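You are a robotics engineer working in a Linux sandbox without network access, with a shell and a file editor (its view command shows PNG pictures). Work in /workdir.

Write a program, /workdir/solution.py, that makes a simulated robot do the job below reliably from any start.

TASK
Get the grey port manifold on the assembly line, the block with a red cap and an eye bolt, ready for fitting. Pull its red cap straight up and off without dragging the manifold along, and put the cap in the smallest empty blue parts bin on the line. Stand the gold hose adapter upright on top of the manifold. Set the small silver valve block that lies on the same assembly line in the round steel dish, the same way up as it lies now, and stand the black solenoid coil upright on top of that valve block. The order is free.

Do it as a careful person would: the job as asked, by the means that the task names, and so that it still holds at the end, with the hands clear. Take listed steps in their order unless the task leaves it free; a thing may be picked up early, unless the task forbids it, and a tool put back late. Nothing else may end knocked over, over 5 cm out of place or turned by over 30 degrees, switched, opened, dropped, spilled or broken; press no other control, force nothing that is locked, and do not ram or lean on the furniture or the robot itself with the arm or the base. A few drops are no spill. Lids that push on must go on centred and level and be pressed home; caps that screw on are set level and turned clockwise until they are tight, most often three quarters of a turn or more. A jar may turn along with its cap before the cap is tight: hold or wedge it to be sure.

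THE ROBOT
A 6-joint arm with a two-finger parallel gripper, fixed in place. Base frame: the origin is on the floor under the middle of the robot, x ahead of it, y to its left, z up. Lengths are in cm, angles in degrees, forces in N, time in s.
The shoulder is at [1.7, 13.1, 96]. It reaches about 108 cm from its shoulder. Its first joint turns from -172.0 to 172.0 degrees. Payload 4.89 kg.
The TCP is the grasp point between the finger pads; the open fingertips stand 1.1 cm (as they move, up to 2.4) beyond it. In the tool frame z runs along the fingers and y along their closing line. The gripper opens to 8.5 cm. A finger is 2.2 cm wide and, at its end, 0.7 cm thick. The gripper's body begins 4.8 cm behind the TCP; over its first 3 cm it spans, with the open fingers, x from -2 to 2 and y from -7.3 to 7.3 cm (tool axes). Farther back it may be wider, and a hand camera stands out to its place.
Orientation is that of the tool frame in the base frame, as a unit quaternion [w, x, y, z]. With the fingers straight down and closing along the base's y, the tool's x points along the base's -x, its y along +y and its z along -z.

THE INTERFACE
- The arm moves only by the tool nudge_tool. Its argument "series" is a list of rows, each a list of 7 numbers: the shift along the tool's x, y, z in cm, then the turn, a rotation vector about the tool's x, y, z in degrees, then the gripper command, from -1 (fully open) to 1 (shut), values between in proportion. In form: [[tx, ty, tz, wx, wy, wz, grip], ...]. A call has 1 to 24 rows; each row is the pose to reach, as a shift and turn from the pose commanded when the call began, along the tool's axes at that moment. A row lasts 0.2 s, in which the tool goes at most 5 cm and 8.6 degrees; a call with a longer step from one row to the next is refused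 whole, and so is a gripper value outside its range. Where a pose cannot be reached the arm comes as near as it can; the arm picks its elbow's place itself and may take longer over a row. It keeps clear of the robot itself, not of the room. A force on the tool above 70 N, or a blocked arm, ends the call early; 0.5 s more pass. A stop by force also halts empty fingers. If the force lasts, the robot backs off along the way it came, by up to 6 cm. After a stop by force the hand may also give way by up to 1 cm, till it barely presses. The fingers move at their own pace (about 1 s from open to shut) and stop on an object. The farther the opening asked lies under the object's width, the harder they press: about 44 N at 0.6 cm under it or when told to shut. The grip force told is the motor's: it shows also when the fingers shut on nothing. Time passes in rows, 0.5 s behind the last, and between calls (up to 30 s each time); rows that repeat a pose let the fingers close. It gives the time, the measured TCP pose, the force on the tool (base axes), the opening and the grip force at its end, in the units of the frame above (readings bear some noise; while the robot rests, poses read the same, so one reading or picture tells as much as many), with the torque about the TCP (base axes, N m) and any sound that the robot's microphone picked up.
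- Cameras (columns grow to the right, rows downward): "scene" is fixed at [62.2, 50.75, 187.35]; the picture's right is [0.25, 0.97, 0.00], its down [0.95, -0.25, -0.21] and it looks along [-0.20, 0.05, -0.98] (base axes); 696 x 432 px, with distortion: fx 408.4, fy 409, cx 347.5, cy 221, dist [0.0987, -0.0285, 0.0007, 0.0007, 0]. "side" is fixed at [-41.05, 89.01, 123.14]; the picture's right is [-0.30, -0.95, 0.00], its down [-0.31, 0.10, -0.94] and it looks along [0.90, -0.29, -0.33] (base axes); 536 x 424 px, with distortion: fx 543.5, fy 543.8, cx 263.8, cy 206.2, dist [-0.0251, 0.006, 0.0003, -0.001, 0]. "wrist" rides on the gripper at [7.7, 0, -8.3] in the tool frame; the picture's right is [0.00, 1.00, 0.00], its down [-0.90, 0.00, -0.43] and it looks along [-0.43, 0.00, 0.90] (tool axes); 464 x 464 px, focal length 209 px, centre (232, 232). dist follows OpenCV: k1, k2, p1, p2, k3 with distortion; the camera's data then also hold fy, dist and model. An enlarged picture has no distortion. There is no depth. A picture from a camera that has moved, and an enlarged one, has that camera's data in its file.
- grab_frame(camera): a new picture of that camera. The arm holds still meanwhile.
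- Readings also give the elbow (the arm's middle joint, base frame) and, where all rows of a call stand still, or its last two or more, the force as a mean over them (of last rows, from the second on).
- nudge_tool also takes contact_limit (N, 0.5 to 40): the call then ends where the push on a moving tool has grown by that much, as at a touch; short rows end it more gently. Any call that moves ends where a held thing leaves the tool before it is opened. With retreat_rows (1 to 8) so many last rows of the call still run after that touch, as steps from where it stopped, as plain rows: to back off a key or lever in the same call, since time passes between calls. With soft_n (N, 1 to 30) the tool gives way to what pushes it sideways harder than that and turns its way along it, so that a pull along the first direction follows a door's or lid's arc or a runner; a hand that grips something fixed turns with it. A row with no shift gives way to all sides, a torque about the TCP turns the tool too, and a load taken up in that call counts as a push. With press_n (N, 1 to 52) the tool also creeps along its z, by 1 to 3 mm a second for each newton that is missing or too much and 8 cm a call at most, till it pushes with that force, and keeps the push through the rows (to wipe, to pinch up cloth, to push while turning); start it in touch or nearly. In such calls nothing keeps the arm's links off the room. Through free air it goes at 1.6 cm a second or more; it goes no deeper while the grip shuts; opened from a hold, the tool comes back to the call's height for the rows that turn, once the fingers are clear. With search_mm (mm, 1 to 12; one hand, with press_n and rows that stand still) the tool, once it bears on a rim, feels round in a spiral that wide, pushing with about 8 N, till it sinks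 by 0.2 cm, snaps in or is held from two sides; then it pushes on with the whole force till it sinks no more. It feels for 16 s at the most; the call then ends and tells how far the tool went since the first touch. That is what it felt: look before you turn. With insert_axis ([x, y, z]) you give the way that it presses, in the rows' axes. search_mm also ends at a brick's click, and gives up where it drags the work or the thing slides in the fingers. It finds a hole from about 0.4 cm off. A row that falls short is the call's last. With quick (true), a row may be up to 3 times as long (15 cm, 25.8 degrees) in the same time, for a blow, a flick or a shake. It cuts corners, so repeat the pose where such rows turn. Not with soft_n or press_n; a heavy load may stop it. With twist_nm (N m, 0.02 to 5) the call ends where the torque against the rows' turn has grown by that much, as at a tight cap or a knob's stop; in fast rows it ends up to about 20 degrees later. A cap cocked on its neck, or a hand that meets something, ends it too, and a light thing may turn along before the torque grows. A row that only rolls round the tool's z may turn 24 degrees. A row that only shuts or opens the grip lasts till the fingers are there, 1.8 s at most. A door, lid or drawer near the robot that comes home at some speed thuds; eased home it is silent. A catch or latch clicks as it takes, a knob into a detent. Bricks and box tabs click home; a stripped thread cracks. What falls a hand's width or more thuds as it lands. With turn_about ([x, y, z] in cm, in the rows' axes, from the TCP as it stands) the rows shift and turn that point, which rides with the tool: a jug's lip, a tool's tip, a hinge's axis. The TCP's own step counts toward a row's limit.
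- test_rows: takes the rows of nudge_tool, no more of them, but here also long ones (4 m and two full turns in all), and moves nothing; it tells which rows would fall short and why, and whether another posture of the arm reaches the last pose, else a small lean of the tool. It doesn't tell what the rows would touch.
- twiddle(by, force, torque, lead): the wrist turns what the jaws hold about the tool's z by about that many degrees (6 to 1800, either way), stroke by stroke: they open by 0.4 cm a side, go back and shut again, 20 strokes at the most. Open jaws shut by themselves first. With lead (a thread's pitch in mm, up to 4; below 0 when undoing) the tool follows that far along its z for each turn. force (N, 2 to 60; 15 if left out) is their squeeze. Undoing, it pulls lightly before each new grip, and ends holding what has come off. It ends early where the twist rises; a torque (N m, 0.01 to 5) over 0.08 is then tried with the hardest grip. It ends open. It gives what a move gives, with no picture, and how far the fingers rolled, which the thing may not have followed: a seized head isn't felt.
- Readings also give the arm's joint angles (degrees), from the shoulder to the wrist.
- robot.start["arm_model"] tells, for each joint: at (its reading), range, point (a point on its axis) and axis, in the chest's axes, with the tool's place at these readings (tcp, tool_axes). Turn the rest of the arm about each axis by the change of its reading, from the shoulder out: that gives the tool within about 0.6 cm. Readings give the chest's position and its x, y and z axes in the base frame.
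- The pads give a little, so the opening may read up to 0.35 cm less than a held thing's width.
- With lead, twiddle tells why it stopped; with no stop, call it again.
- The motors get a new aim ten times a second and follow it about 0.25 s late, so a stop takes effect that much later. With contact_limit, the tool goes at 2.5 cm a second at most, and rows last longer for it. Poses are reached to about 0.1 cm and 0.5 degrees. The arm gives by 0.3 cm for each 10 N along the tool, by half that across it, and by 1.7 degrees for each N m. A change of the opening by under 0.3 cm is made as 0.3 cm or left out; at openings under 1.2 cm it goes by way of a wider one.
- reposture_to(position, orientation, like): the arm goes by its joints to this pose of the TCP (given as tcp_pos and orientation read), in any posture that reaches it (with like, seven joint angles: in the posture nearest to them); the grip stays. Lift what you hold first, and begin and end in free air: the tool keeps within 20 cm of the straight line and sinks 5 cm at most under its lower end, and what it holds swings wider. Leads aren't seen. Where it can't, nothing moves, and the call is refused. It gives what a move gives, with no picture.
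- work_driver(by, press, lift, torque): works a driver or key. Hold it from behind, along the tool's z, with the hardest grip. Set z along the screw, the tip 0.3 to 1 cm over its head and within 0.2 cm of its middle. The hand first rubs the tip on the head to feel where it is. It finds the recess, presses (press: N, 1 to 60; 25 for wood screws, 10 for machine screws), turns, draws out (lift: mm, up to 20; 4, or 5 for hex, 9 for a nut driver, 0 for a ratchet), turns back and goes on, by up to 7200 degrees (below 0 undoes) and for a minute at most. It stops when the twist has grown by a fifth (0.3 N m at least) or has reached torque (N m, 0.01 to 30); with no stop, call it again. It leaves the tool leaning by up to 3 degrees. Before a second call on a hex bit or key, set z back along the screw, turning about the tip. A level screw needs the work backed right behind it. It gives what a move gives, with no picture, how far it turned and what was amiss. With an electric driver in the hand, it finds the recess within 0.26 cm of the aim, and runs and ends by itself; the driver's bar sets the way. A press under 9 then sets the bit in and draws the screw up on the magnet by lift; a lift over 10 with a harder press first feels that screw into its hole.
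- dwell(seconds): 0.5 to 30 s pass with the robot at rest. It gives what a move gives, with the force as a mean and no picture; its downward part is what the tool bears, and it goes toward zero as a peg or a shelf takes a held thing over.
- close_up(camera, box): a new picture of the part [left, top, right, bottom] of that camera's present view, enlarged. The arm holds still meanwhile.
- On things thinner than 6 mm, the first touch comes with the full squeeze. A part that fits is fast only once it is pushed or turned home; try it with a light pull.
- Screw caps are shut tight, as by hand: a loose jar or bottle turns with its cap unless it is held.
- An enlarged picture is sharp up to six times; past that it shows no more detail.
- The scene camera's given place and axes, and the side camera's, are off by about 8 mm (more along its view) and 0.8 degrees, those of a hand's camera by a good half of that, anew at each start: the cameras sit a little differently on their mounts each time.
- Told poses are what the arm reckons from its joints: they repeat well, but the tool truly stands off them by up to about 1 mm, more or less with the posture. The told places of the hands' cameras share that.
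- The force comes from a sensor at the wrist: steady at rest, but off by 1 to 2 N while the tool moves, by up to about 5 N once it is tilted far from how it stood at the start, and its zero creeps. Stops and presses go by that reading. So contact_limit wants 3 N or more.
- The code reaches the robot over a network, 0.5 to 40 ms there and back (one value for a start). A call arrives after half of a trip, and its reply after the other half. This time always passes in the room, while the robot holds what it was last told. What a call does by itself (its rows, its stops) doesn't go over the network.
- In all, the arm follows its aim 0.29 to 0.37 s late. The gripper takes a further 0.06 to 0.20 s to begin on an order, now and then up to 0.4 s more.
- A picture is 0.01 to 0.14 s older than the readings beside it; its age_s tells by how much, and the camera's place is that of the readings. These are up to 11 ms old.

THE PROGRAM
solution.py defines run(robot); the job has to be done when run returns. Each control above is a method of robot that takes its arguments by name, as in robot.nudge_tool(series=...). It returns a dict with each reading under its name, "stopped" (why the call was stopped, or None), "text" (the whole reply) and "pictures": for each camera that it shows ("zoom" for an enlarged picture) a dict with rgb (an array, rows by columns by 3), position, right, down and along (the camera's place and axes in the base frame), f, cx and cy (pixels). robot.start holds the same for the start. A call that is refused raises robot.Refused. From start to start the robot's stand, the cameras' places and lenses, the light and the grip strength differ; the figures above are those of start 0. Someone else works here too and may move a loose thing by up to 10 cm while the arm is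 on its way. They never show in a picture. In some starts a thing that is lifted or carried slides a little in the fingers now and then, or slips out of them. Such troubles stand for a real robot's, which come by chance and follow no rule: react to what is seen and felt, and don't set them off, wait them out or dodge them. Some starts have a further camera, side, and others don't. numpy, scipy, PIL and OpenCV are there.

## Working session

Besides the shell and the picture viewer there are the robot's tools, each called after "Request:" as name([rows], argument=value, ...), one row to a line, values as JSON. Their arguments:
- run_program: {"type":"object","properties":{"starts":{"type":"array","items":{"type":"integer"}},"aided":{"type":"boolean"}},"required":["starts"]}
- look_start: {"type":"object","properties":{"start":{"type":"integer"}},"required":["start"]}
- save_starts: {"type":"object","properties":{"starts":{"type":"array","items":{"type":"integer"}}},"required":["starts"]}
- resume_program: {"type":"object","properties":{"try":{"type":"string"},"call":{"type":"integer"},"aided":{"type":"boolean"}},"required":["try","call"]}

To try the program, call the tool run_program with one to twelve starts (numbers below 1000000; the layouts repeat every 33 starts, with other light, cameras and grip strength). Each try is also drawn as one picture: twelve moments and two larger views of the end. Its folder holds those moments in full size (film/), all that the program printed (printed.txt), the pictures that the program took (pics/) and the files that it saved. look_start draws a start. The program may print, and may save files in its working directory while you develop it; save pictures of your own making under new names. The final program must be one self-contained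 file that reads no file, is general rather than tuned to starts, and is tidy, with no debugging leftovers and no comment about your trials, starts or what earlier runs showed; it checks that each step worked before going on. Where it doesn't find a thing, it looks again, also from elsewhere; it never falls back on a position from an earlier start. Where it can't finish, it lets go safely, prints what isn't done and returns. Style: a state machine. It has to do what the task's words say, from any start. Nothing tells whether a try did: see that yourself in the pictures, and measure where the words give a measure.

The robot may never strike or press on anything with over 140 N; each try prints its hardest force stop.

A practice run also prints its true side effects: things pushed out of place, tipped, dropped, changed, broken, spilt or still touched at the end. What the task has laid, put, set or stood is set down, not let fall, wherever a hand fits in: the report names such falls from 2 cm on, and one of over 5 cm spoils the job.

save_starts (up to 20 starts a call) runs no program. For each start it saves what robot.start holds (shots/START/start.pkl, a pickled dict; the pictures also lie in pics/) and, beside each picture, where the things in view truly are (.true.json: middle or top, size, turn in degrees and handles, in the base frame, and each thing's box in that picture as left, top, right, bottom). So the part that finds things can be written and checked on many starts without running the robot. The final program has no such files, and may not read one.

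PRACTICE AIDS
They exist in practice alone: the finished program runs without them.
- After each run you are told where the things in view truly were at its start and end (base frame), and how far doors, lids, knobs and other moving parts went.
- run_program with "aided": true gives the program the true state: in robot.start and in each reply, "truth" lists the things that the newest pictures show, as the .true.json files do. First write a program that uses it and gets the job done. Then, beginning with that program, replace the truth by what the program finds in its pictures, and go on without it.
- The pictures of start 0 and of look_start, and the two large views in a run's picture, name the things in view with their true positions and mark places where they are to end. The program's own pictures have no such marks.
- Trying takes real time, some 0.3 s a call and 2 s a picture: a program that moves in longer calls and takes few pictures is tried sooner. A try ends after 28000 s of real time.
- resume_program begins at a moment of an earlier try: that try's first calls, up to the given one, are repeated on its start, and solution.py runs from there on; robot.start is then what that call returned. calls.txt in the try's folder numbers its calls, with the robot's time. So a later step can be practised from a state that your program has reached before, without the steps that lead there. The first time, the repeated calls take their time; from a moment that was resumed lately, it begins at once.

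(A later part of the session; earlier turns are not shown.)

```bash
cd /workdir; ls; cat dev/mk.sh dev/build.sh; wc -l src/*.py
```

```text
dev
pics
runs
shots
solution.py
src
src_v1
src_v2
start0
#!/bin/bash
# mk.sh [extra hook file]: development build with recorder
cd /workdir; dev/build.sh; cat dev/sol.py dev/wrap.py $1 > solution.py; python3 -c "import solution"; wc -l dev/sol.py
#!/bin/bash
cd /workdir; cat src/[a-y]_*.py > dev/sol.py
  147 src/a_head.py
  205 src/b_models.py
  270 src/c_vision.py
   98 src/d_arm.py
  149 src/e_scene.py
  209 src/f_plan.py
  464 src/g_mission.py
 1542 total
```

```bash
cd /workdir; cat src/g_mission.py
```

```text
# ---------------------------------------------------------------------------------- the job

MOST_SETBACKS = 12  # in one job, before it is given up
MOST_STALLS = 3
DETOUR = 15.0       # the cost of putting a thing down on the belt to take it anew


class State(Enum):
    FIND_MANIFOLD = auto()
    MAP_LINE = auto()
    CALIBRATE = auto()
    SURVEY = auto()
    CHOOSE_BIN = auto()
    NEXT_JOB = auto()
    LOCATE = auto()
    APPROACH = auto()
    GRIP = auto()
    LIFT = auto()
    CARRY = auto()
    SET_DOWN = auto()
    RELEASE = auto()
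    RECOVER = auto()
    FINISH = auto()
    DONE = auto()


class Mission:
    """The state machine. Each state is a method that checks its work and returns the next state."""

    def __init__(self, robot):
        self.arm, self.refused = Arm(robot), robot.Refused
        self.line = self.planner = None
        self.manifold, self.cap, self.bin = Thing(MANIFOLD), Thing(CAP), Thing(None)
        self.parts = adapter, coil, block, dish = [Thing(m) for m in (ADAPTER, COIL, BLOCK, DISH)]
        uncap = Job("the red cap into the smallest empty bin", self.cap, self.bin,
                    list(itertools.product((0, -1.2, 1.2), repeat=2)), np.inf, upright=False)
        lay = Job("the valve block into the dish", block, dish, [(0, 0)], 2.2)
        self.jobs = [
            uncap,
            Job("the adapter onto the manifold", adapter, self.manifold, [(2.4, 0)], 2.0,
                after=uncap),
            lay,
            Job("the coil onto the valve block", coil, block, [(0, 0)], 1.3, yaw_step=90,
                after=lay)]
        self.job = self.goals = self.grasp = self.goal = self.load = None
        self.blue_spots, self.failed_grips, self.way_back = [], [], []
        self.setbacks, self.failed_state = Counter(), None

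    def run(self):
        state = State.FIND_MANIFOLD
        while state is not State.DONE:
            try:
                state = getattr(self, state.name.lower())()
            except (Trouble, self.refused) as trouble:
                print(f"Setback in {state.name}: {trouble}.")
                state = self.after_setback(state)
        undone = [job.words for job in self.jobs if not job.done]
        print("Not done: " + "; ".join(undone) + "." if undone else "All done.")

    def after_setback(self, state):
        self.setbacks[state] += 1
        self.failed_state = state
        if state is State.FINISH:
            return State.DONE
        if self.job:
            self.job.setbacks += 1
            if state is State.LOCATE:
                self.job.stalls += 1
                return State.NEXT_JOB
            return State.RECOVER if self.job.setbacks < MOST_SETBACKS + 4 else State.FINISH
        if self.setbacks[state] < 3:
            return state
        without = {State.SURVEY: State.CHOOSE_BIN, State.CHOOSE_BIN: State.NEXT_JOB}
        return without.get(state, State.FINISH)

    # ------------------------------------------------------------------ looking and moving

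    def follow_load(self):
        if self.load:
            self.load.pose = self.arm.pose @ self.grasp.hold

    def look(self, point=None, radius=None, at=None):
        """A view in which the hand, and the known things but the one looked at, are screens."""
        self.follow_load()
        screens = [(self.arm.pose, hand_model(round(self.arm.opening, 1)).solids[:-1])]
        screens += self.line.screens(at) if self.line else []
        return View(self.arm.picture(point, radius), self.arm.mount, screens)

    def look_at(self, thing):
        return self.look(thing.centre, thing.model.radius + 1.5, thing)

    def travel(self, goal):
        self.arm.open_to(FULL_OPENING)
        self.arm.move(*self.planner.route(goal))

    def recognise(self, thing, least_share=0.4, any_way_round=True):
        """Whether the thing shows from here where it should be; if so, its pose is refined."""
        view = self.look_at(thing)
        fits = [fit([view], thing.model, spun(thing.pose, turn(Z, yaw), thing.centre))
                for yaw in range(0, 360, thing.model.likeness if any_way_round else 360)]
        best = max(fits, key=lambda f: f.evidence + 5 * (f is fits[0]))
        if best.score < GOOD_FIT or best.share < least_share:
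            return False
        self.line.relocate(thing, best.pose)
        return True

    def confirm(self, thing):
        """Goes to see whether the thing is still where it was."""
        if not thing.fallen:
            for viewpoint in itertools.islice(self.planner.viewpoints(thing.centre, 27, thing), 2):
                self.travel(viewpoint)
                if self.recognise(thing):
                    return True
        return False

    def seek(self, thing):
        """Searches ever wider round where the thing was, each time from another viewpoint."""
        model, views, guesses = thing.model, [], []
        viewpoints = self.planner.viewpoints(thing.centre, 32)
        for viewpoint, reach in zip(viewpoints, (14, 14, 14, 22, 30, 45)):
            self.travel(viewpoint)
            views = views[-1:] + [self.look(thing.centre, reach + 3, thing)]
            places = self.line.places(thing.centre, reach, thing)
            guesses = guesses[-6:] + search(views[-1], model, model.stances(model.ups), places)
            fits = [self.pin_down(views, thing, guess) for guess in guesses if len(views) == 2]
            fits = [f for f in fits if f.score > GOOD_FIT and f.share > 0.35]
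            if fits:
                pose = max(fits, key=lambda f: f.evidence * (1 + 0.05 * f.pose[2, 2])).pose
                centre = apply(pose, model.middle)
                likely_up = thing.pose[:3, 2] + 0.5 * unit(centre - thing.centre)   # if it toppled
                if model.reversible and pose[:3, 2] @ likely_up < 0:
                    pose = spun(pose, turn(pose[:3, 1], 180), centre)
                return self.line.relocate(thing, pose)
        raise Trouble(f"the {model.name} is not to be found")

    def pin_down(self, views, thing, guess):
        """The fit from the guess on; the thing rests flat unless it clearly leans on something."""
        model = thing.model
        if not model.pinches:
            return fit(views, model, guess)
        leaning = fit(views, model, guess, FREE)
        floor = self.line.floor(apply(leaning.pose, [model.middle]), thing)[0]
        resting = fit(views, model, model.settled(leaning.pose, floor))
        shift, twist = apart(leaning.pose, resting.pose)
        leans = (shift > 0.7 or twist > 8) and leaning.score > resting.score + 0.08
        return leaning if leans else resting

    def find_again(self, thing):
        """Looks for the thing where it was, then where its carrier has gone, then all round."""
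        if self.confirm(thing):
            return
        for carrier in self.line.things:
            if carrier.bears(thing):
                self.find_again(carrier)
                if self.confirm(thing):
                    return
        self.seek(thing)

    # ------------------------------------------------------------------ getting to know the line

    def find_manifold(self):
        """Looks round from on high for a red spot with a manifold under it."""
        arm, tilt = self.arm, 5 + 10 * self.setbacks[State.FIND_MANIFOLD]
        height = max(arm.pose[2, 3], arm.robot.start["chest position"][2] + 22)
        arm.move(shifted(arm.pose, (height - arm.pose[2, 3]) * Z))
        arm.open_to(FULL_OPENING)
        first = heading(arm.pose[:3, 3])
        for bearing in [first] + sorted(range(-120, 121, 40), key=lambda b: abs(b - first)):
            way = [frame(hand_rotation(b, tilt), turn(Z, b) @ (55, 0, height))
                   for b in np.linspace(heading(arm.pose[:3, 3]), bearing, 6)[1:]]
            if arm.can_follow(*way):
                arm.move(*way)
                view = self.look()
                if any(self.manifold_under(view, blob) for blob in view.blobs("red", 25)[:6]):
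                    return State.MAP_LINE
        raise Trouble("no manifold with a red cap is in sight")

    def manifold_under(self, view, blob):
        """Whether a close look shows the red patch to be the manifold's cap."""
        ray, distance = view.ray(blob.mean(axis=0)), 2.9 * view.focal / np.sqrt(len(blob))
        if distance < 15 or ray[2] > -0.4:
            return False
        close = self.look(view.eye + distance * ray, 15)
        stances = [frame(s[:3, :3], -s[:3, :3] @ (PORT + CAP.middle)) for s in MANIFOLD.stances()]
        places = view.eye + np.outer(distance * np.arange(0.7, 1.5, 0.01), ray)
        fits = [fit([close], MANIFOLD, guess, UPRIGHT)
                for guess in search(close, MANIFOLD, stances, places)]
        fits = [f for f in fits if f.score > GOOD_FIT and f.share > 0.6]
        if fits:
            self.manifold.pose = max(fits, key=lambda f: f.score).pose
        return bool(fits)

    def map_line(self):
        """Finds how the belt runs and how far back it is free, still from on high."""
        centre, height, views = self.manifold.centre, self.arm.pose[2, 3], []
        offset = 12 + 5 * self.setbacks[State.MAP_LINE]
        for swerve in (60, 0, -60):
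            place = centre - offset * turn(Z, heading(centre) + swerve)[:, 0]
            viewpoint = frame(hand_rotation(heading(centre), 5), (*place[:2], height))
            if self.arm.can_follow(viewpoint):
                self.arm.move(viewpoint)
            views.append(self.look())
        self.line = Line(views, self.manifold)
        self.planner = Planner(self.arm, self.line)
        return State.CALIBRATE

    def calibrate(self):
        """Finds how the camera truly sits on the hand, from several views of the manifold."""
        manifold, views = self.manifold, []
        if self.setbacks[State.CALIBRATE]:
            self.seek(manifold)
        for viewpoint in itertools.islice(self.planner.viewpoints(manifold.centre, 26), 5):
            self.travel(viewpoint)
            views.append(self.look_at(manifold))
        pose = fit(views, MANIFOLD, manifold.pose, UPRIGHT, reach=1.6, calibrate=True).pose
        if len(views) < 3 or min(rate([v], MANIFOLD, pose).score for v in views) < GOOD_FIT:
            raise Trouble("the views of the manifold do not agree")
        self.arm.mount, self.line.pose[2, 3] = views[0].mount, pose[2, 3]
        manifold.pose, self.cap.pose = pose, pose @ frame(position=PORT)
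        self.line.things.append(self.cap)
        return State.SURVEY

    def survey(self):
        """Goes along the line, as far as the arm reaches, to find the other things and the bins."""
        line, again = self.line, self.setbacks[State.SURVEY]
        for point in self.sweep(again):
            view = self.look()
            for part in self.parts:
                if part not in line.things:
                    self.spot(part, view, line.places(point, 26))
            self.note_blue(view)
        missing = [part.model.name for part in self.parts if part not in line.things]
        if missing:
            raise Trouble("not found: " + ", ".join(missing))
        return State.CHOOSE_BIN

    def sweep(self, again):
        """Takes the camera from stretch to stretch of the belt, and yields the middle of each."""
        line = self.line
        for along in np.arange(-140, 140, 28) + 14 * again:
            point = apply(line.pose, (line.depth / 2, along, 0))
            viewpoint = self.arm.aimed(point, 42, line.facing + (0, 25, -25)[again], 10 + 8 * again)
            if self.planner.reachable(viewpoint):
                self.travel(viewpoint)
                yield point

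    def spot(self, part, view, places):
        """Notes the part as found if the view suggests it and a close look bears that out."""
        guesses = search(view, part.model, part.model.stances(), places, keep=4)
        fits = sorted((fit([view], part.model, guess) for guess in guesses), key=lambda f: -f.score)
        for rough in fits[:2]:
            part.pose = rough.pose
            if rough.score > 0.45 and self.recognise(part, least_share=0.7):
                self.line.things.append(part)
                return

    def note_blue(self, view):
        for blob in view.blobs("blue", 300):
            ray = view.ray(blob.mean(axis=0))
            spot = view.eye + ray * (self.line.pose[2, 3] + 4 - view.eye[2]) / min(ray[2], -0.1)
            if 0 < apply(inverse(self.line.pose), spot)[0] < self.line.depth + 20:
                self.blue_spots.append(spot)

    def choose_bin(self):
        """Measures each blue bin, looks into it, and takes the smallest empty one."""
        if self.setbacks[State.CHOOSE_BIN]:
            self.blue_spots = []
            for _ in self.sweep(self.setbacks[State.CHOOSE_BIN]):
                self.note_blue(self.look())
        bins, empties = [], []
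        for spot in self.blue_spots:
            if all(norm(spot - other.centre) > other.model.radius for other in bins):
                views = []
                for viewpoint in itertools.islice(self.planner.viewpoints(spot, 36), 3):
                    self.travel(viewpoint)
                    views.append(self.look(spot, 20))
                found = measure_bin(views, spot, self.line.pose[2, 3])
                if found:
                    bins.append(found)
                    empties += [found] if looks_empty(views, found) else []
        if not empties:
            raise Trouble("there is no empty blue bin within reach")
        smallest = min(empties, key=lambda thing: thing.model.radius)
        self.bin.model, self.bin.pose = smallest.model, smallest.pose
        self.line.things += [self.bin] + [other for other in bins if other is not smallest]
        return State.NEXT_JOB

    # ------------------------------------------------------------------ moving one thing

    def next_job(self):
        """A job that has stalled waits for the others; those that are done are checked last."""
        jobs = [job for job in self.jobs
                if job.thing in self.line.things and job.carrier in self.line.things
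                and (job.after is None or job.after.done or job.done) and not job.checked
                and job.setbacks + job.detours < MOST_SETBACKS and job.stalls < MOST_STALLS]
        if not jobs:
            return State.FINISH
        job = min(jobs, key=lambda job: (job.done, job.stalls))
        if job is not self.job:
            self.job, self.failed_grips = job, []
        return State.LOCATE

    def locate(self):
        """Looks at the carrier and the thing; if it is not in place, plans how to take it."""
        job, thing = self.job, self.job.thing
        job.done = False
        self.find_again(job.carrier)
        if not (job.set_down and self.recognise(thing)):
            self.find_again(thing)
        job.done = job.checked = job.set_down and job.in_place()
        if job.done:
            return State.NEXT_JOB
        if any(thing.bears(other) for other in self.line.things):
            raise Trouble(f"something stands on the {thing.model.name}")
        if job.set_down:
            job.set_down = False
            job.setbacks += 1
        self.goals = job.goals()
        self.grasp, cost = self.planner.transfer(thing, self.goals, self.failed_grips)
        bound = cost - DETOUR * (1 + job.detours)
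        if bound > 0:
            parking = self.planner.parking(thing)
            grasp, _ = self.planner.transfer(thing, parking, self.failed_grips, bound)
            if grasp:
                self.goals, self.grasp = parking, grasp
                job.detours += 1
        if self.grasp is None:
            raise Trouble(f"there is no way to take the {thing.model.name}")
        return State.APPROACH

    def approach(self):
        """Comes in by stages, and looks at each whether the thing is still there."""
        arm, thing, grasp = self.arm, self.job.thing, self.grasp
        for job in self.jobs:
            job.checked = False
        self.travel(backed(grasp.tool(thing.pose), STAND_OFF))
        arm.open_to(min(grasp.width + TAKING_SPARE, FULL_OPENING))
        depth = fingertip(arm.opening) - apply(grasp.hold, thing.model.corners)[:, 2].min()
        for distance in (depth + 0.7, 0):
            if not self.recognise(thing, least_share=0.25, any_way_round=False):
                raise Trouble(f"the {thing.model.name} is no longer where it was")
            arm.move(backed(grasp.tool(thing.pose), distance), pace=0.5, contact_limit=5)
        seen = fit([self.look_at(thing)], thing.model, thing.pose, UPRIGHT)
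        if seen.score < GOOD_FIT or apart(seen.pose, thing.pose)[0] > 1:
            raise Trouble(f"the {thing.model.name} is not between the fingers")
        return State.GRIP

    def grip(self):
        arm = self.arm
        arm.open_to(0)
        if abs(arm.opening - self.grasp.width) > 0.8:
            raise Trouble(f"the fingers did not close on the {self.job.thing.model.name}")
        arm.held_width, self.load = arm.opening, self.job.thing
        return State.LIFT

    def regauge(self):
        """Sees how the load sits in the fingers now, and tells how far it has slid down."""
        self.follow_load()
        thing, tool = self.load, self.arm.pose
        view, foot = self.look_at(thing), thing.foot
        best = rate([view], thing.model, thing.pose)
        for drop in (0, 0.7, 1.4, 2.1):
            guess = shifted(thing.pose, -drop * Z)
            seen = fit([view], thing.model, guess, (1, 0.1, 1, 0, 10, 0), tool[:3, :3])
            if seen.score > max(GOOD_FIT, best.score + 0.1):
                best = seen
        thing.pose, self.grasp.hold = best.pose, inverse(tool) @ best.pose
        return max(0.0, foot - thing.foot)

    def lift(self):
        """Lifts slowly and straight up, which also pulls the cap off."""
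        arm, before = self.arm, self.arm.force[2]
        arm.move(shifted(arm.pose, (2.5 if self.load is self.cap else 1.7) * Z), pace=0.25)
        if self.load is self.cap and before - arm.force[2] > 8:
            raise Trouble("the cap does not come off")
        if self.regauge() > 1.0:
            raise Trouble(f"the {self.load.model.name} slid in the fingers")
        return State.CARRY

    def carry(self):
        """Brings the thing over its goal, and sees on the way that the carrier has stayed."""
        arm, self.way_back = self.arm, []
        self.goal, _ = self.planner.best_goal(self.load, self.grasp, self.goals)
        if self.goal is None:
            raise Trouble(f"there is no way to set the {self.load.model.name} down")
        out, up, over, _ = self.planner.route(shifted(self.grasp.tool(self.goal), 2 * Z), self.load)
        arm.move(out, up, pace=2.0, contact_limit=10)
        slid = self.regauge() * Z
        for waypoint in (shifted(up, slid), shifted(over, slid)):
            arm.move(waypoint, pace=2.0, contact_limit=10)
            self.way_back.insert(0, waypoint)
            self.check_carrier()
        return State.SET_DOWN

    def check_carrier(self):
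        carrier = self.goals.carrier
        if carrier is not self.line:
            seen = rate([self.look_at(carrier)], carrier.model, carrier.pose)
            if seen.share > 0.5 and seen.score < 0.5:
                raise Trouble(f"the {carrier.model.name} is no longer where it was")

    def set_down(self):
        """Lowers the thing until it touches."""
        arm, thing = self.arm, self.load
        self.regauge()
        tool, before = self.grasp.tool(self.goal), np.inf
        arm.move(shifted(tool, (arm.pose[2, 3] - tool[2, 3]) * Z), pace=1.0)
        for _ in range(4):
            if not arm.feel(shifted(tool, -1.5 * Z), pace=0.5, contact_limit=4.5):
                break
            early = arm.pose[2, 3] - tool[2, 3]
            if early < 0.4 or early > before - 0.2:     # an early touch has to repeat
                return State.RELEASE
            before = early
        raise Trouble(f"the {thing.model.name} did not touch down where it should")

    def release(self):
        self.load.pose, self.load = self.goal, None
        self.job.set_down = self.goals.carrier is self.job.carrier
        self.let_go()
        self.arm.move(backed(self.arm.pose, STAND_OFF), pace=1.0)
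        return State.LOCATE

    def let_go(self):
        self.arm.open_to(min(self.grasp.width + LEAVING_SPARE, FULL_OPENING))

    def recover(self):
        """Sets down what is held, or notes where it fell, and backs off for a fresh look."""
        arm, held = self.arm, self.arm.settle()
        if self.failed_state in (State.APPROACH, State.GRIP):
            self.failed_grips.append(self.grasp.tool(self.job.thing.pose))
        self.follow_load()
        if held and self.load and self.failed_state in (State.CARRY, State.SET_DOWN):
            arm.move(arm.pose, *self.way_back, pace=1.0)
            self.follow_load()
            if self.goals.carrier is not self.line:
                self.goals = self.planner.parking(self.load)
                return State.CARRY
        if held and self.load:
            arm.feel(shifted(arm.pose, -20 * Z), pace=0.5, contact_limit=4.5)
        if self.load:
            thing, self.load = self.load, None
            floor = self.line.floor(thing.centre[None], thing)[0]
            thing.pose, thing.fallen = thing.model.settled(thing.pose, floor), True
        if held:
            self.let_go()
        outside = backed(arm.pose, STAND_OFF)
        if arm.pose[2, 3] < self.line.pose[2, 3] + 16 and arm.can_follow(outside):
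            arm.feel(outside, contact_limit=15)
        return State.NEXT_JOB

    def finish(self):
        """Takes the hand up and away from the work."""
        if self.line:
            along = apply(inverse(self.line.pose), self.arm.pose[:3, 3])[1]
            point = apply(self.line.pose, (0, along, 32))
            self.travel(frame(hand_rotation(self.line.facing, 10), point))
        return State.DONE


def run(robot):
    Mission(robot).run()
```

```bash
cd /workdir; cat src/d_arm.py src/e_scene.py src/f_plan.py
```

```text
# ---------------------------------------------------------------------------------- the arm

def stepping(poses, pace):
    """Poses along straight paths through these, at most the pace and 6 degrees apart. The hand
    turns the way that does not take it through facing the robot."""
    steps = []
    for pair in zip(poses, poses[1:]):
        a, b = (np.r_[pose[:3, 3], hand_angles(pose)] for pose in pair)
        for end in (a, b):
            end[3] = heading(end) + wrapped(end[3] - heading(end))
        count = int(np.ceil(max(norm((b - a)[:3]) / pace, norm((b - a)[3:]) / 6) - 0.01))
        steps += [frame(hand_rotation(*s[3:]), s[:3]) for s in np.linspace(a, b, count + 1)[1:]]
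    return steps


class Arm:
    """Works the robot's controls and keeps its latest readings."""

    def __init__(self, robot):
        self.robot = robot
        self.read(robot.start)
        self.wide = View(robot.start["pictures"]["wrist"])
        self.lens, self.mount = inverse(self.pose) @ self.wide.camera, np.eye(4)
        self.asked, self.held_width = FULL_OPENING, 0.0

    def read(self, reply):
        self.pose = frame(Rotation.from_quat(np.roll(reply["orientation"], -1)).as_matrix(),
                          reply["tcp_pos"])
        self.opening, self.force = reply["grip_width"], np.array(reply["contact_force"])
        return reply

    def rows(self, poses):
        grip = 1 - 2 * self.asked / FULL_OPENING
        return [[*step[:3, 3].tolist(), *turn_vector(step[:3, :3]).tolist(), grip]
                for step in inverse(self.pose) @ np.array(poses)]

    def can_follow(self, *poses):
        steps = stepping([self.pose, *poses], 8.0) or [self.pose]
        steps = steps[::-(len(steps) // 24 + 1)][::-1]
        return "fall short" not in self.robot.test_rows(series=self.rows(steps))["text"]

    def send(self, poses, **options):
        """Runs one series of rows, and tells whether it was stopped."""
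        reply = self.read(self.robot.nudge_tool(series=self.rows(poses), **options))
        if self.opening < 0.6 * self.held_width or "left the tool" in str(reply["stopped"]):
            raise Trouble("it slipped out of the fingers")
        if "out of reach" in reply["text"] and apart(poses[-1], self.pose)[0] > 0.8:
            raise Trouble("the arm fell short")
        return bool(reply["stopped"])

    def feel(self, *poses, pace=1.0, **options):
        """Moves through the poses until something stops the hand, and tells whether it did."""
        for _ in range(3):
            steps = stepping([self.pose, *poses], pace)
            for first in range(0, len(steps), 24):
                if self.send(steps[first:first + 24], **options):
                    return True
            shift, twist = apart(poses[-1], self.pose)
            error, poses = max(shift, twist / 5), poses[-1:]
            if error < 0.12:
                break
        if error > 0.8:
            raise Trouble("the arm did not reach its pose")
        return False

    def move(self, *poses, pace=3.0, **options):
        if self.feel(*poses, pace=pace, **options):
            raise Trouble("the hand met something on its way")

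    def open_to(self, width):
        if abs(width - self.asked) > 0.1:
            self.asked, self.held_width = width, 0.0
            self.send([self.pose])

    def settle(self):
        """Lets what is falling come to rest, and tells whether the fingers hold anything."""
        self.read(self.robot.dwell(seconds=2.0))
        self.held_width = self.opening if self.asked == 0 and self.opening > 0.5 else 0.0
        return bool(self.held_width)

    def aimed(self, point, distance, yaw, tilt):
        """The hand's pose with the point that far from the camera, a little above the fingers."""
        rotation = hand_rotation(yaw, tilt)
        return frame(rotation, point - rotation @ apply(self.lens, distance * unit(Z - 0.15 * Y)))

    def picture(self, point=None, radius=None):
        """The wrist camera's whole picture, or its part round a point, enlarged."""
        if point is None:
            return self.robot.grab_frame(camera="wrist")["pictures"]["wrist"]
        self.wide.told = self.pose @ self.lens @ self.mount
        pixels = self.wide.project(point + radius * unit(lattice(*[(-1, 0, 1)] * 3)))
        low, high, size = pixels.min(axis=0), pixels.max(axis=0), self.wide.size.min()
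        side = int(np.clip((high - low).max(), size / 6 + 1, size))
        corner = np.clip((low + high - side) / 2, 0, self.wide.size - side).astype(int)
        box = [*corner.tolist(), *(corner + side).tolist()]
        return self.robot.close_up(camera="wrist", box=box)["pictures"]["zoom"]


# ---------------------------------------------------------------------------------- the line

OVERHANG, HEADROOM = 3.5, 6.9   # machinery may stick out this far over the belt, from this height
LITTER = 2.0                    # flat things of up to this height may lie about on the belt
TOUCH = 1000.0                  # the cost of running into something


@dataclass(eq=False)
class Thing:
    model: Model
    pose: np.ndarray = None     # None until it has been found
    fallen: bool = False        # if so, its pose is only a guess

    @property
    def centre(self):
        return apply(self.pose, self.model.middle)

    @property
    def foot(self):
        return apply(self.pose, self.model.corners)[:, 2].min()

    def floor(self, points):
        """The height of its deck where that is under or over the points, and elsewhere 0."""
        if self.model.deck is None or self.pose[2, 2] < 0.95:
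            return np.zeros(len(points))
        local = apply(inverse(self.pose), points) * (1, 1, 0) + (self.model.deck - 0.1) * Z
        within = np.any([solid.distance(local) < 0 for solid in self.model.solids], axis=0)
        return within * (self.pose[2, 3] + self.model.deck)

    def bears(self, other):
        return other is not self and abs(self.floor(other.centre[None])[0] - other.foot) < 0.7


class Line:
    """The free strip of the belt, between its front edge and the machinery, and the things on it.
    In its frame, x runs across from the front edge, y runs along, and z is up from the belt."""

    def __init__(self, views, manifold):
        steps = np.arange(-55, 55, 0.5)
        offsets, shape = lattice(steps, steps, [0]), (len(steps), len(steps))
        points, around = manifold.pose[:3, 3] + offsets, np.abs(norm(offsets) - 11) < 3
        seen, bare = np.zeros((2, len(points)), bool)
        for view in views:
            visible = view.sees(points)
            tone = view.sample(view.tone, view.project(points).reshape(*shape, 2)).reshape(-1, 3)
            beside = tone[visible & around]
            tone -= np.median(beside[beside.sum(axis=1) >= np.median(beside.sum(axis=1))], axis=0)
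            seen |= visible
            bare |= visible & (np.abs(tone.mean(axis=1)) < 0.25) & (np.ptp(tone, axis=1) < 0.07)

        def profile(cells, yaw):
            return np.histogram(offsets[cells] @ turn(Z, yaw)[:, 0], np.arange(-50, 50.5, 1))[0]

        yaws = heading(manifold.centre) + np.arange(-90, 90, 0.5)
        self.facing = max(yaws, key=lambda yaw: (profile(bare, yaw) ** 2).sum())
        covered = profile(bare, self.facing) < 0.5 * profile(seen, self.facing)
        front, back = -covered[:50][::-1].argmax(), covered[50:].argmax()
        if min(-front, back) < 4:
            raise Trouble("the belt cannot be made out")
        self.across = turn(Z, self.facing)[:, 0]
        self.pose = frame(turn(Z, self.facing), manifold.pose[:3, 3] + front * self.across)
        self.depth, self.things = back - front, [manifold]

        roomy = cv2.blur(bare.reshape(shape).astype(np.float32), (19, 19))[::6, ::6] > 0.97
        bays = apply(inverse(self.pose), points.reshape(*shape, 3)[::6, ::6][roomy])
        self.bays = bays[(bays[:, 0] > 6) & (bays[:, 0] < self.depth - 10)]

    def screens(self, but):
        return [(thing.pose, thing.model.body) for thing in self.things if thing is not but]

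    def relocate(self, thing, pose):
        """Notes where a thing is now; what rests on it has gone along."""
        for other in self.things:
            if thing.bears(other):
                self.relocate(other, pose @ inverse(thing.pose) @ other.pose)
        thing.pose, thing.fallen = pose, False

    def floor(self, points, but=None):
        """The height at which a thing would rest at each point: on the belt or on another thing."""
        floors = [thing.floor(points) for thing in self.things if thing is not but]
        return np.max([np.full(len(points), self.pose[2, 3]), *floors], axis=0)

    def places(self, point, reach, but=None):
        """Spots round the point where a thing may rest."""
        steps = np.arange(-reach, reach, 0.6)
        local = lattice(steps, steps, [0])
        local = local[norm(local) < reach] + apply(inverse(self.pose), point)
        places = apply(self.pose, local[(local[:, 0] > -1) & (local[:, 0] < self.depth + 10)])
        places[:, 2] = self.floor(places, but)
        return places

    def gaps(self, points, but, margin):
        """How near the points come to each part of the things that they come near to at all."""
        gaps = []
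        for thing in self.things:
            near = points[norm(points - thing.centre) < thing.model.radius + margin]
            if len(near) and thing is not but:
                near = apply(inverse(thing.pose), near)
                gaps += [solid.distance(near).min() for solid in thing.model.body]
        return gaps

    def cost(self, points, but, margin):
        """Grows as the points come within the margin of the machinery, the belt or a thing."""
        across, _, height = apply(inverse(self.pose), points).T
        machinery = [(self.depth - across).min(),
                     np.maximum(self.depth - OVERHANG - across, HEADROOM - height).min()]
        gaps = self.gaps(points, but, margin)
        shortfall = np.maximum(margin - np.array([*machinery, height.min(), *gaps]), 0)
        sweeping = 0.2 * np.maximum(LITTER - height, 0).sum()
        grazing = 15 * max(0, min(margin, 0.7) - min(gaps, default=margin))
        touching = min([height.min(), *gaps]) < 0.1
        return shortfall @ shortfall + sweeping + grazing + TOUCH * touching


def measure_bin(views, centre, belt):
    """The blue bin near the centre, shaped to its silhouettes, or None if they fit no bin."""
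    directions, sightings = circle(1.0, 24).T, []
    for view in views:
        blobs = view.blobs("blue", 0.02 * view.size.prod())
        if blobs:
            blob = blobs[np.argmin([norm(b.mean(axis=0) - view.project(centre)) for b in blobs])]
            sightings.append((view, (blob @ directions).max(axis=0)))
    if not sightings:
        return None

    def pose_of(guess):
        return frame(turn(Z, guess[2]), (guess[0], guess[1], belt))

    def misfit(guess):
        corners = apply(pose_of(guess), np.vstack(bin_solids(*guess[3:])))
        return np.hstack([((view.project(corners) @ directions).max(axis=0) - extents)
                          * norm(centre - view.eye) / view.focal for view, extents in sightings])

    bounds = ([-np.inf] * 3 + [8, 8, 3], np.inf)
    results = [least_squares(misfit, (*centre[:2], yaw, 20, 15, 7), bounds=bounds,
                             loss="soft_l1", f_scale=0.1) for yaw in (0, 45, 90, 135)]
    best = min(results, key=lambda result: result.cost)
    return Thing(bin_model(*best.x[3:]), pose_of(best.x)) if np.abs(best.fun).mean() < 0.5 else None


def looks_empty(views, parts_bin):
    """Whether nothing but blue shows through the bin's mouth."""
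    x, y, height = parts_bin.model.corners.max(axis=0) - (1.5, 1.5, 0)
    mouth = apply(parts_bin.pose, lattice(np.arange(-x, x, 0.25), np.arange(-y, y, 0.25), [height]))
    colours = [v.sample(v.colour, v.project(mouth)[None])[0, v.sees(mouth)] for v in views]
    blue = np.vstack(colours)[:, COLOURS.index("blue")]
    return len(blue) > len(mouth) / 2 and (blue < 0.3).mean() < 0.02


# ---------------------------------------------------------------------------------- planning

STAND_OFF = 10.0                        # from how far the hand comes in, and how far it backs off
TAKING_SPARE, LEAVING_SPARE = 2.8, 1.8  # how much wider than a thing the fingers are opened


@dataclass
class Goals:
    """Poses at which a thing may be set down, in the frame of its carrier, and their costs."""
    carrier: object     # a thing, or the line itself
    local: np.ndarray
    costs: np.ndarray

    def __post_init__(self):
        self.local, self.costs = np.reshape(self.local, (-1, 4, 4)), np.array(self.costs)

    @property
    def poses(self):
        return self.carrier.pose @ self.local


@dataclass(eq=False)
class Job:
    """To set one thing down in or on another, its carrier."""
    words: str
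    thing: Thing
    carrier: Thing
    spots: list             # where to, in the carrier's frame; the first is the best
    leeway: float           # how far from there it may end
    upright: bool = True
    yaw_step: int = 15
    after: "Job" = None     # what has to be done first
    set_down: bool = False  # whether the hand has let go of it there
    done: bool = False      # whether it has then been seen there
    checked: bool = False   # whether that was since the hand last handled anything
    setbacks: int = 0
    stalls: int = 0         # how often it could not even be begun
    detours: int = 0        # how often the thing was put down on the belt to be taken anew

    def in_place(self):
        middle = apply(inverse(self.carrier.pose), self.thing.centre)
        return (self.carrier.bears(self.thing) and norm(middle[:2] - self.spots[0]) < self.leeway
                and (angle(self.thing.pose[:3, 2], Z) < 6 or not self.upright))

    def goals(self):
        up = Z if self.upright else self.thing.pose[2, :3]
        stances = [self.thing.model.rested(up, yaw) for yaw in range(0, 360, self.yaw_step)]
        pairs = list(itertools.product(stances, np.array(self.spots)))
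        return Goals(self.carrier,
                     [shifted(stance, (*spot, self.carrier.model.deck)) for stance, spot in pairs],
                     [0.3 * norm(spot - self.spots[0]) for _, spot in pairs])


@dataclass
class Grasp:
    hold: np.ndarray    # the thing's pose in the tool frame
    width: float

    def tool(self, pose):
        return pose @ inverse(self.hold)


def backed(tool, distance):
    return shifted(tool, -distance * tool[:3, 2])


class Planner:
    """Chooses viewpoints, grasps and routes that keep the arm and its load clear."""

    LOOKS = [(0, 10), (55, 5), (-55, 5), (0, 35), (100, 0), (-100, 0), (0, -10), (40, 30),
             (-40, 30)]     # the hand's yaw, from facing the line, and its tilt

    def __init__(self, arm, line):
        self.arm, self.line = arm, line

    def reachable(self, *poses):
        """Whether the arm gets to these poses, its middle wrist joint keeping off the belt."""
        for tool in poses:
            sideways = np.cross(Z, tool[:3, 3])
            wrist = backed(tool, 24)[:3, 3] + 10 * unit(np.cross(sideways, tool[:3, 2]))
            if wrist[2] < self.line.pose[2, 3] + 9:
                return False
        return self.arm.can_follow(*poses)

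    def accessible(self, tool):
        """Whether the arm can come in to the pose from above, and so leave it again."""
        outside = backed(tool, STAND_OFF)
        return self.reachable(shifted(outside, 10 * Z), outside, tool)

    def hand_cost(self, tool, opening, but=None, margin=1.5):
        return self.line.cost(apply(tool, hand_model(round(opening, 1)).skin), but, margin)

    def hidden(self, thing, tool):
        """How much of the thing's outline other things hide from the camera."""
        eye = (tool @ self.arm.lens)[:3, 3]
        points = outline(thing.model, thing.pose, eye)[0]
        return 1 - unscreened(points, eye, self.line.screens(thing)).mean()

    def viewpoints(self, point, distance, thing=None):
        """Hand poses from which the camera sees the point, or the thing there, from that far."""
        for yaw, tilt in self.LOOKS:
            aimed = self.arm.aimed(point, distance, self.line.facing + yaw, tilt)
            for tool in (shifted(aimed, -out * self.line.across) for out in range(0, 13, 2)):
                if self.hand_cost(tool, FULL_OPENING) < 0.5:
                    if (not thing or self.hidden(thing, tool) < 0.55) and self.reachable(tool):
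                        yield tool
                    break

    def awkwardness(self, tools):
        yaw, tilt, roll = hand_angles(tools)
        yaw = wrapped(yaw - self.line.facing)
        too_far = (np.abs(yaw) > 140) | (np.abs(tilt) > 72) | (np.abs(roll) > 40)
        return (yaw / 80) ** 2 + ((tilt - 5) / 30) ** 2 + (roll / 10) ** 2 + TOUCH * too_far

    def access_cost(self, tool, width, spare, thing):
        """The cost of coming in to the pose, and of closing and opening the fingers there."""
        opening = min(width + spare, FULL_OPENING)
        return self.hand_cost(tool, width, thing, margin=0.4) + sum(
            self.hand_cost(backed(tool, back), opening, thing, margin)
            for back, margin in ((0, 1.0), (2.5, 1.8), (5, 1.8), (STAND_OFF, 1.8)))

    def grasps(self, thing):
        """Yields the ways to take the thing where it is, each with its cost."""
        floor = max(thing.foot, self.line.pose[2, 3])
        for pinch, sign, tilt in itertools.product(thing.model.pinches, (1, -1), range(-70, 55, 5)):
            axis, point = sign * thing.pose[:3, :3] @ pinch.axis, apply(thing.pose, pinch.point)
            rotation = hand_rotation(heading(axis) - 90, tilt)
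            rotation = swing(rotation[:, 1], axis) @ rotation
            tip = fingertip(pinch.width)
            tool = backed(frame(rotation, point), tip - pinch.depth)
            tips = lattice(*np.outer((FINGER_WIDTH, pinch.width), (-0.5, 0.5)), [tip])
            inmost = apply(inverse(tool) @ thing.pose, thing.model.corners)[:, 2].min()
            tool[2, 3] += max(0, floor + 0.4 - apply(tool, tips)[:, 2].min(),
                              (tip - inmost - THROAT) / max(-tool[2, 2], 0.3))
            cost = self.awkwardness(tool) + norm(pinch.point[:2])
            if cost < TOUCH:
                yield cost, Grasp(inverse(tool) @ thing.pose, pinch.width)

    def parking(self, thing):
        """Goals on the bare belt nearby, where the thing is as close to upright as can be."""
        model, line = thing.model, self.line
        here = apply(inverse(line.pose), thing.centre) * (1, 1, 0)
        bays = [bay for bay in sorted(line.bays, key=lambda bay: norm(bay - here))
                if min(line.gaps(apply(line.pose, [bay + Z]), thing, 8), default=8) >= 8]
        poses, costs = [], []
        for bay, up, yaw in itertools.product(bays[:12:3], (Z, X, -X, Y, -Y), range(0, 360, 15)):
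            poses.append(shifted(model.rested(up, yaw), bay))
            crosswise = abs(poses[-1][0, 2])    # the hand has more room to tilt along the belt
            costs.append(20 * model.turns(up) + 10 * crosswise + 0.05 * norm(bay - here))
        return Goals(line, poses, costs)

    def goal_costs(self, thing, grasp, goals):
        tools = grasp.tool(goals.poses)
        turned = hand_angles(tools)[0] - hand_angles(grasp.tool(thing.pose))[0]
        return goals.costs + self.awkwardness(tools) + np.abs(wrapped(turned)) / 120

    def best_goal(self, thing, grasp, goals, bound=TOUCH):
        """The cheapest goal for the thing, thus held, and its cost, if that is under the bound."""
        poses, costs, best = goals.poses, self.goal_costs(thing, grasp, goals), None
        for index in np.argsort(costs)[:60]:
            if costs[index] >= bound:
                break
            tool = grasp.tool(poses[index])
            cost = costs[index] + self.access_cost(tool, grasp.width, LEAVING_SPARE, thing)
            if cost < bound and self.accessible(tool):
                best, bound = poses[index], cost
        return best, bound

    def transfer(self, thing, goals, failed, bound=TOUCH):
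        """The best grasp that serves both to take the thing and to set it down at some goal, and
        its cost, if under the bound. It is to be unlike the hand's poses in tries that failed."""
        options, best = [], None
        for cost, grasp in self.grasps(thing):
            tool = grasp.tool(thing.pose)
            least = self.goal_costs(thing, grasp, goals).min(initial=TOUCH)
            if least < TOUCH:
                cost += self.access_cost(tool, grasp.width, TAKING_SPARE, thing)
                for shift, twist in (apart(tool, other) for other in failed):
                    cost += 4 * max(0, 1 - shift / 2 - twist / 40)
                options.append((cost + least, cost, grasp, tool))
        for least, cost, grasp, tool in sorted(options, key=lambda option: option[0])[:100]:
            if least < bound:
                cost += 4 * self.hidden(thing, tool)
                goal, extra = self.best_goal(thing, grasp, goals, bound - cost)
                if goal is not None and self.accessible(tool):
                    best, bound = grasp, cost + extra
        return best, bound

    def route(self, goal, load=None):
        """Waypoints to the goal: out from the machinery if need be, up, across and down."""
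        start, skin = self.arm.pose, hand_model(round(self.arm.opening, 1)).skin
        if load:
            skin = np.vstack([skin, apply(inverse(start) @ load.pose, load.model.skin)])
        best, bound = None, TOUCH
        detours = itertools.product((0, 3, 5, 7, 10), (0, 1.5, 3, 4.5, 7, 10, 15))
        for out, rise in sorted(detours, key=sum):
            height, cost = max(start[2, 3], goal[2, 3]) + rise, 0.5 * (out + rise)
            aside = shifted(start, -out * self.line.across)
            way = [aside, *(shifted(p, (height - p[2, 3]) * Z) for p in (aside, goal)), goal]
            for pose in stepping([start, *way], 2.0):
                if cost < bound:
                    cost += self.line.cost(apply(pose, skin), load, margin=2.0)
            if cost < bound and self.reachable(*way):
                best, bound = way, cost
        if best is None:
            raise Trouble("there is no clear way for the hand")
        return best
```

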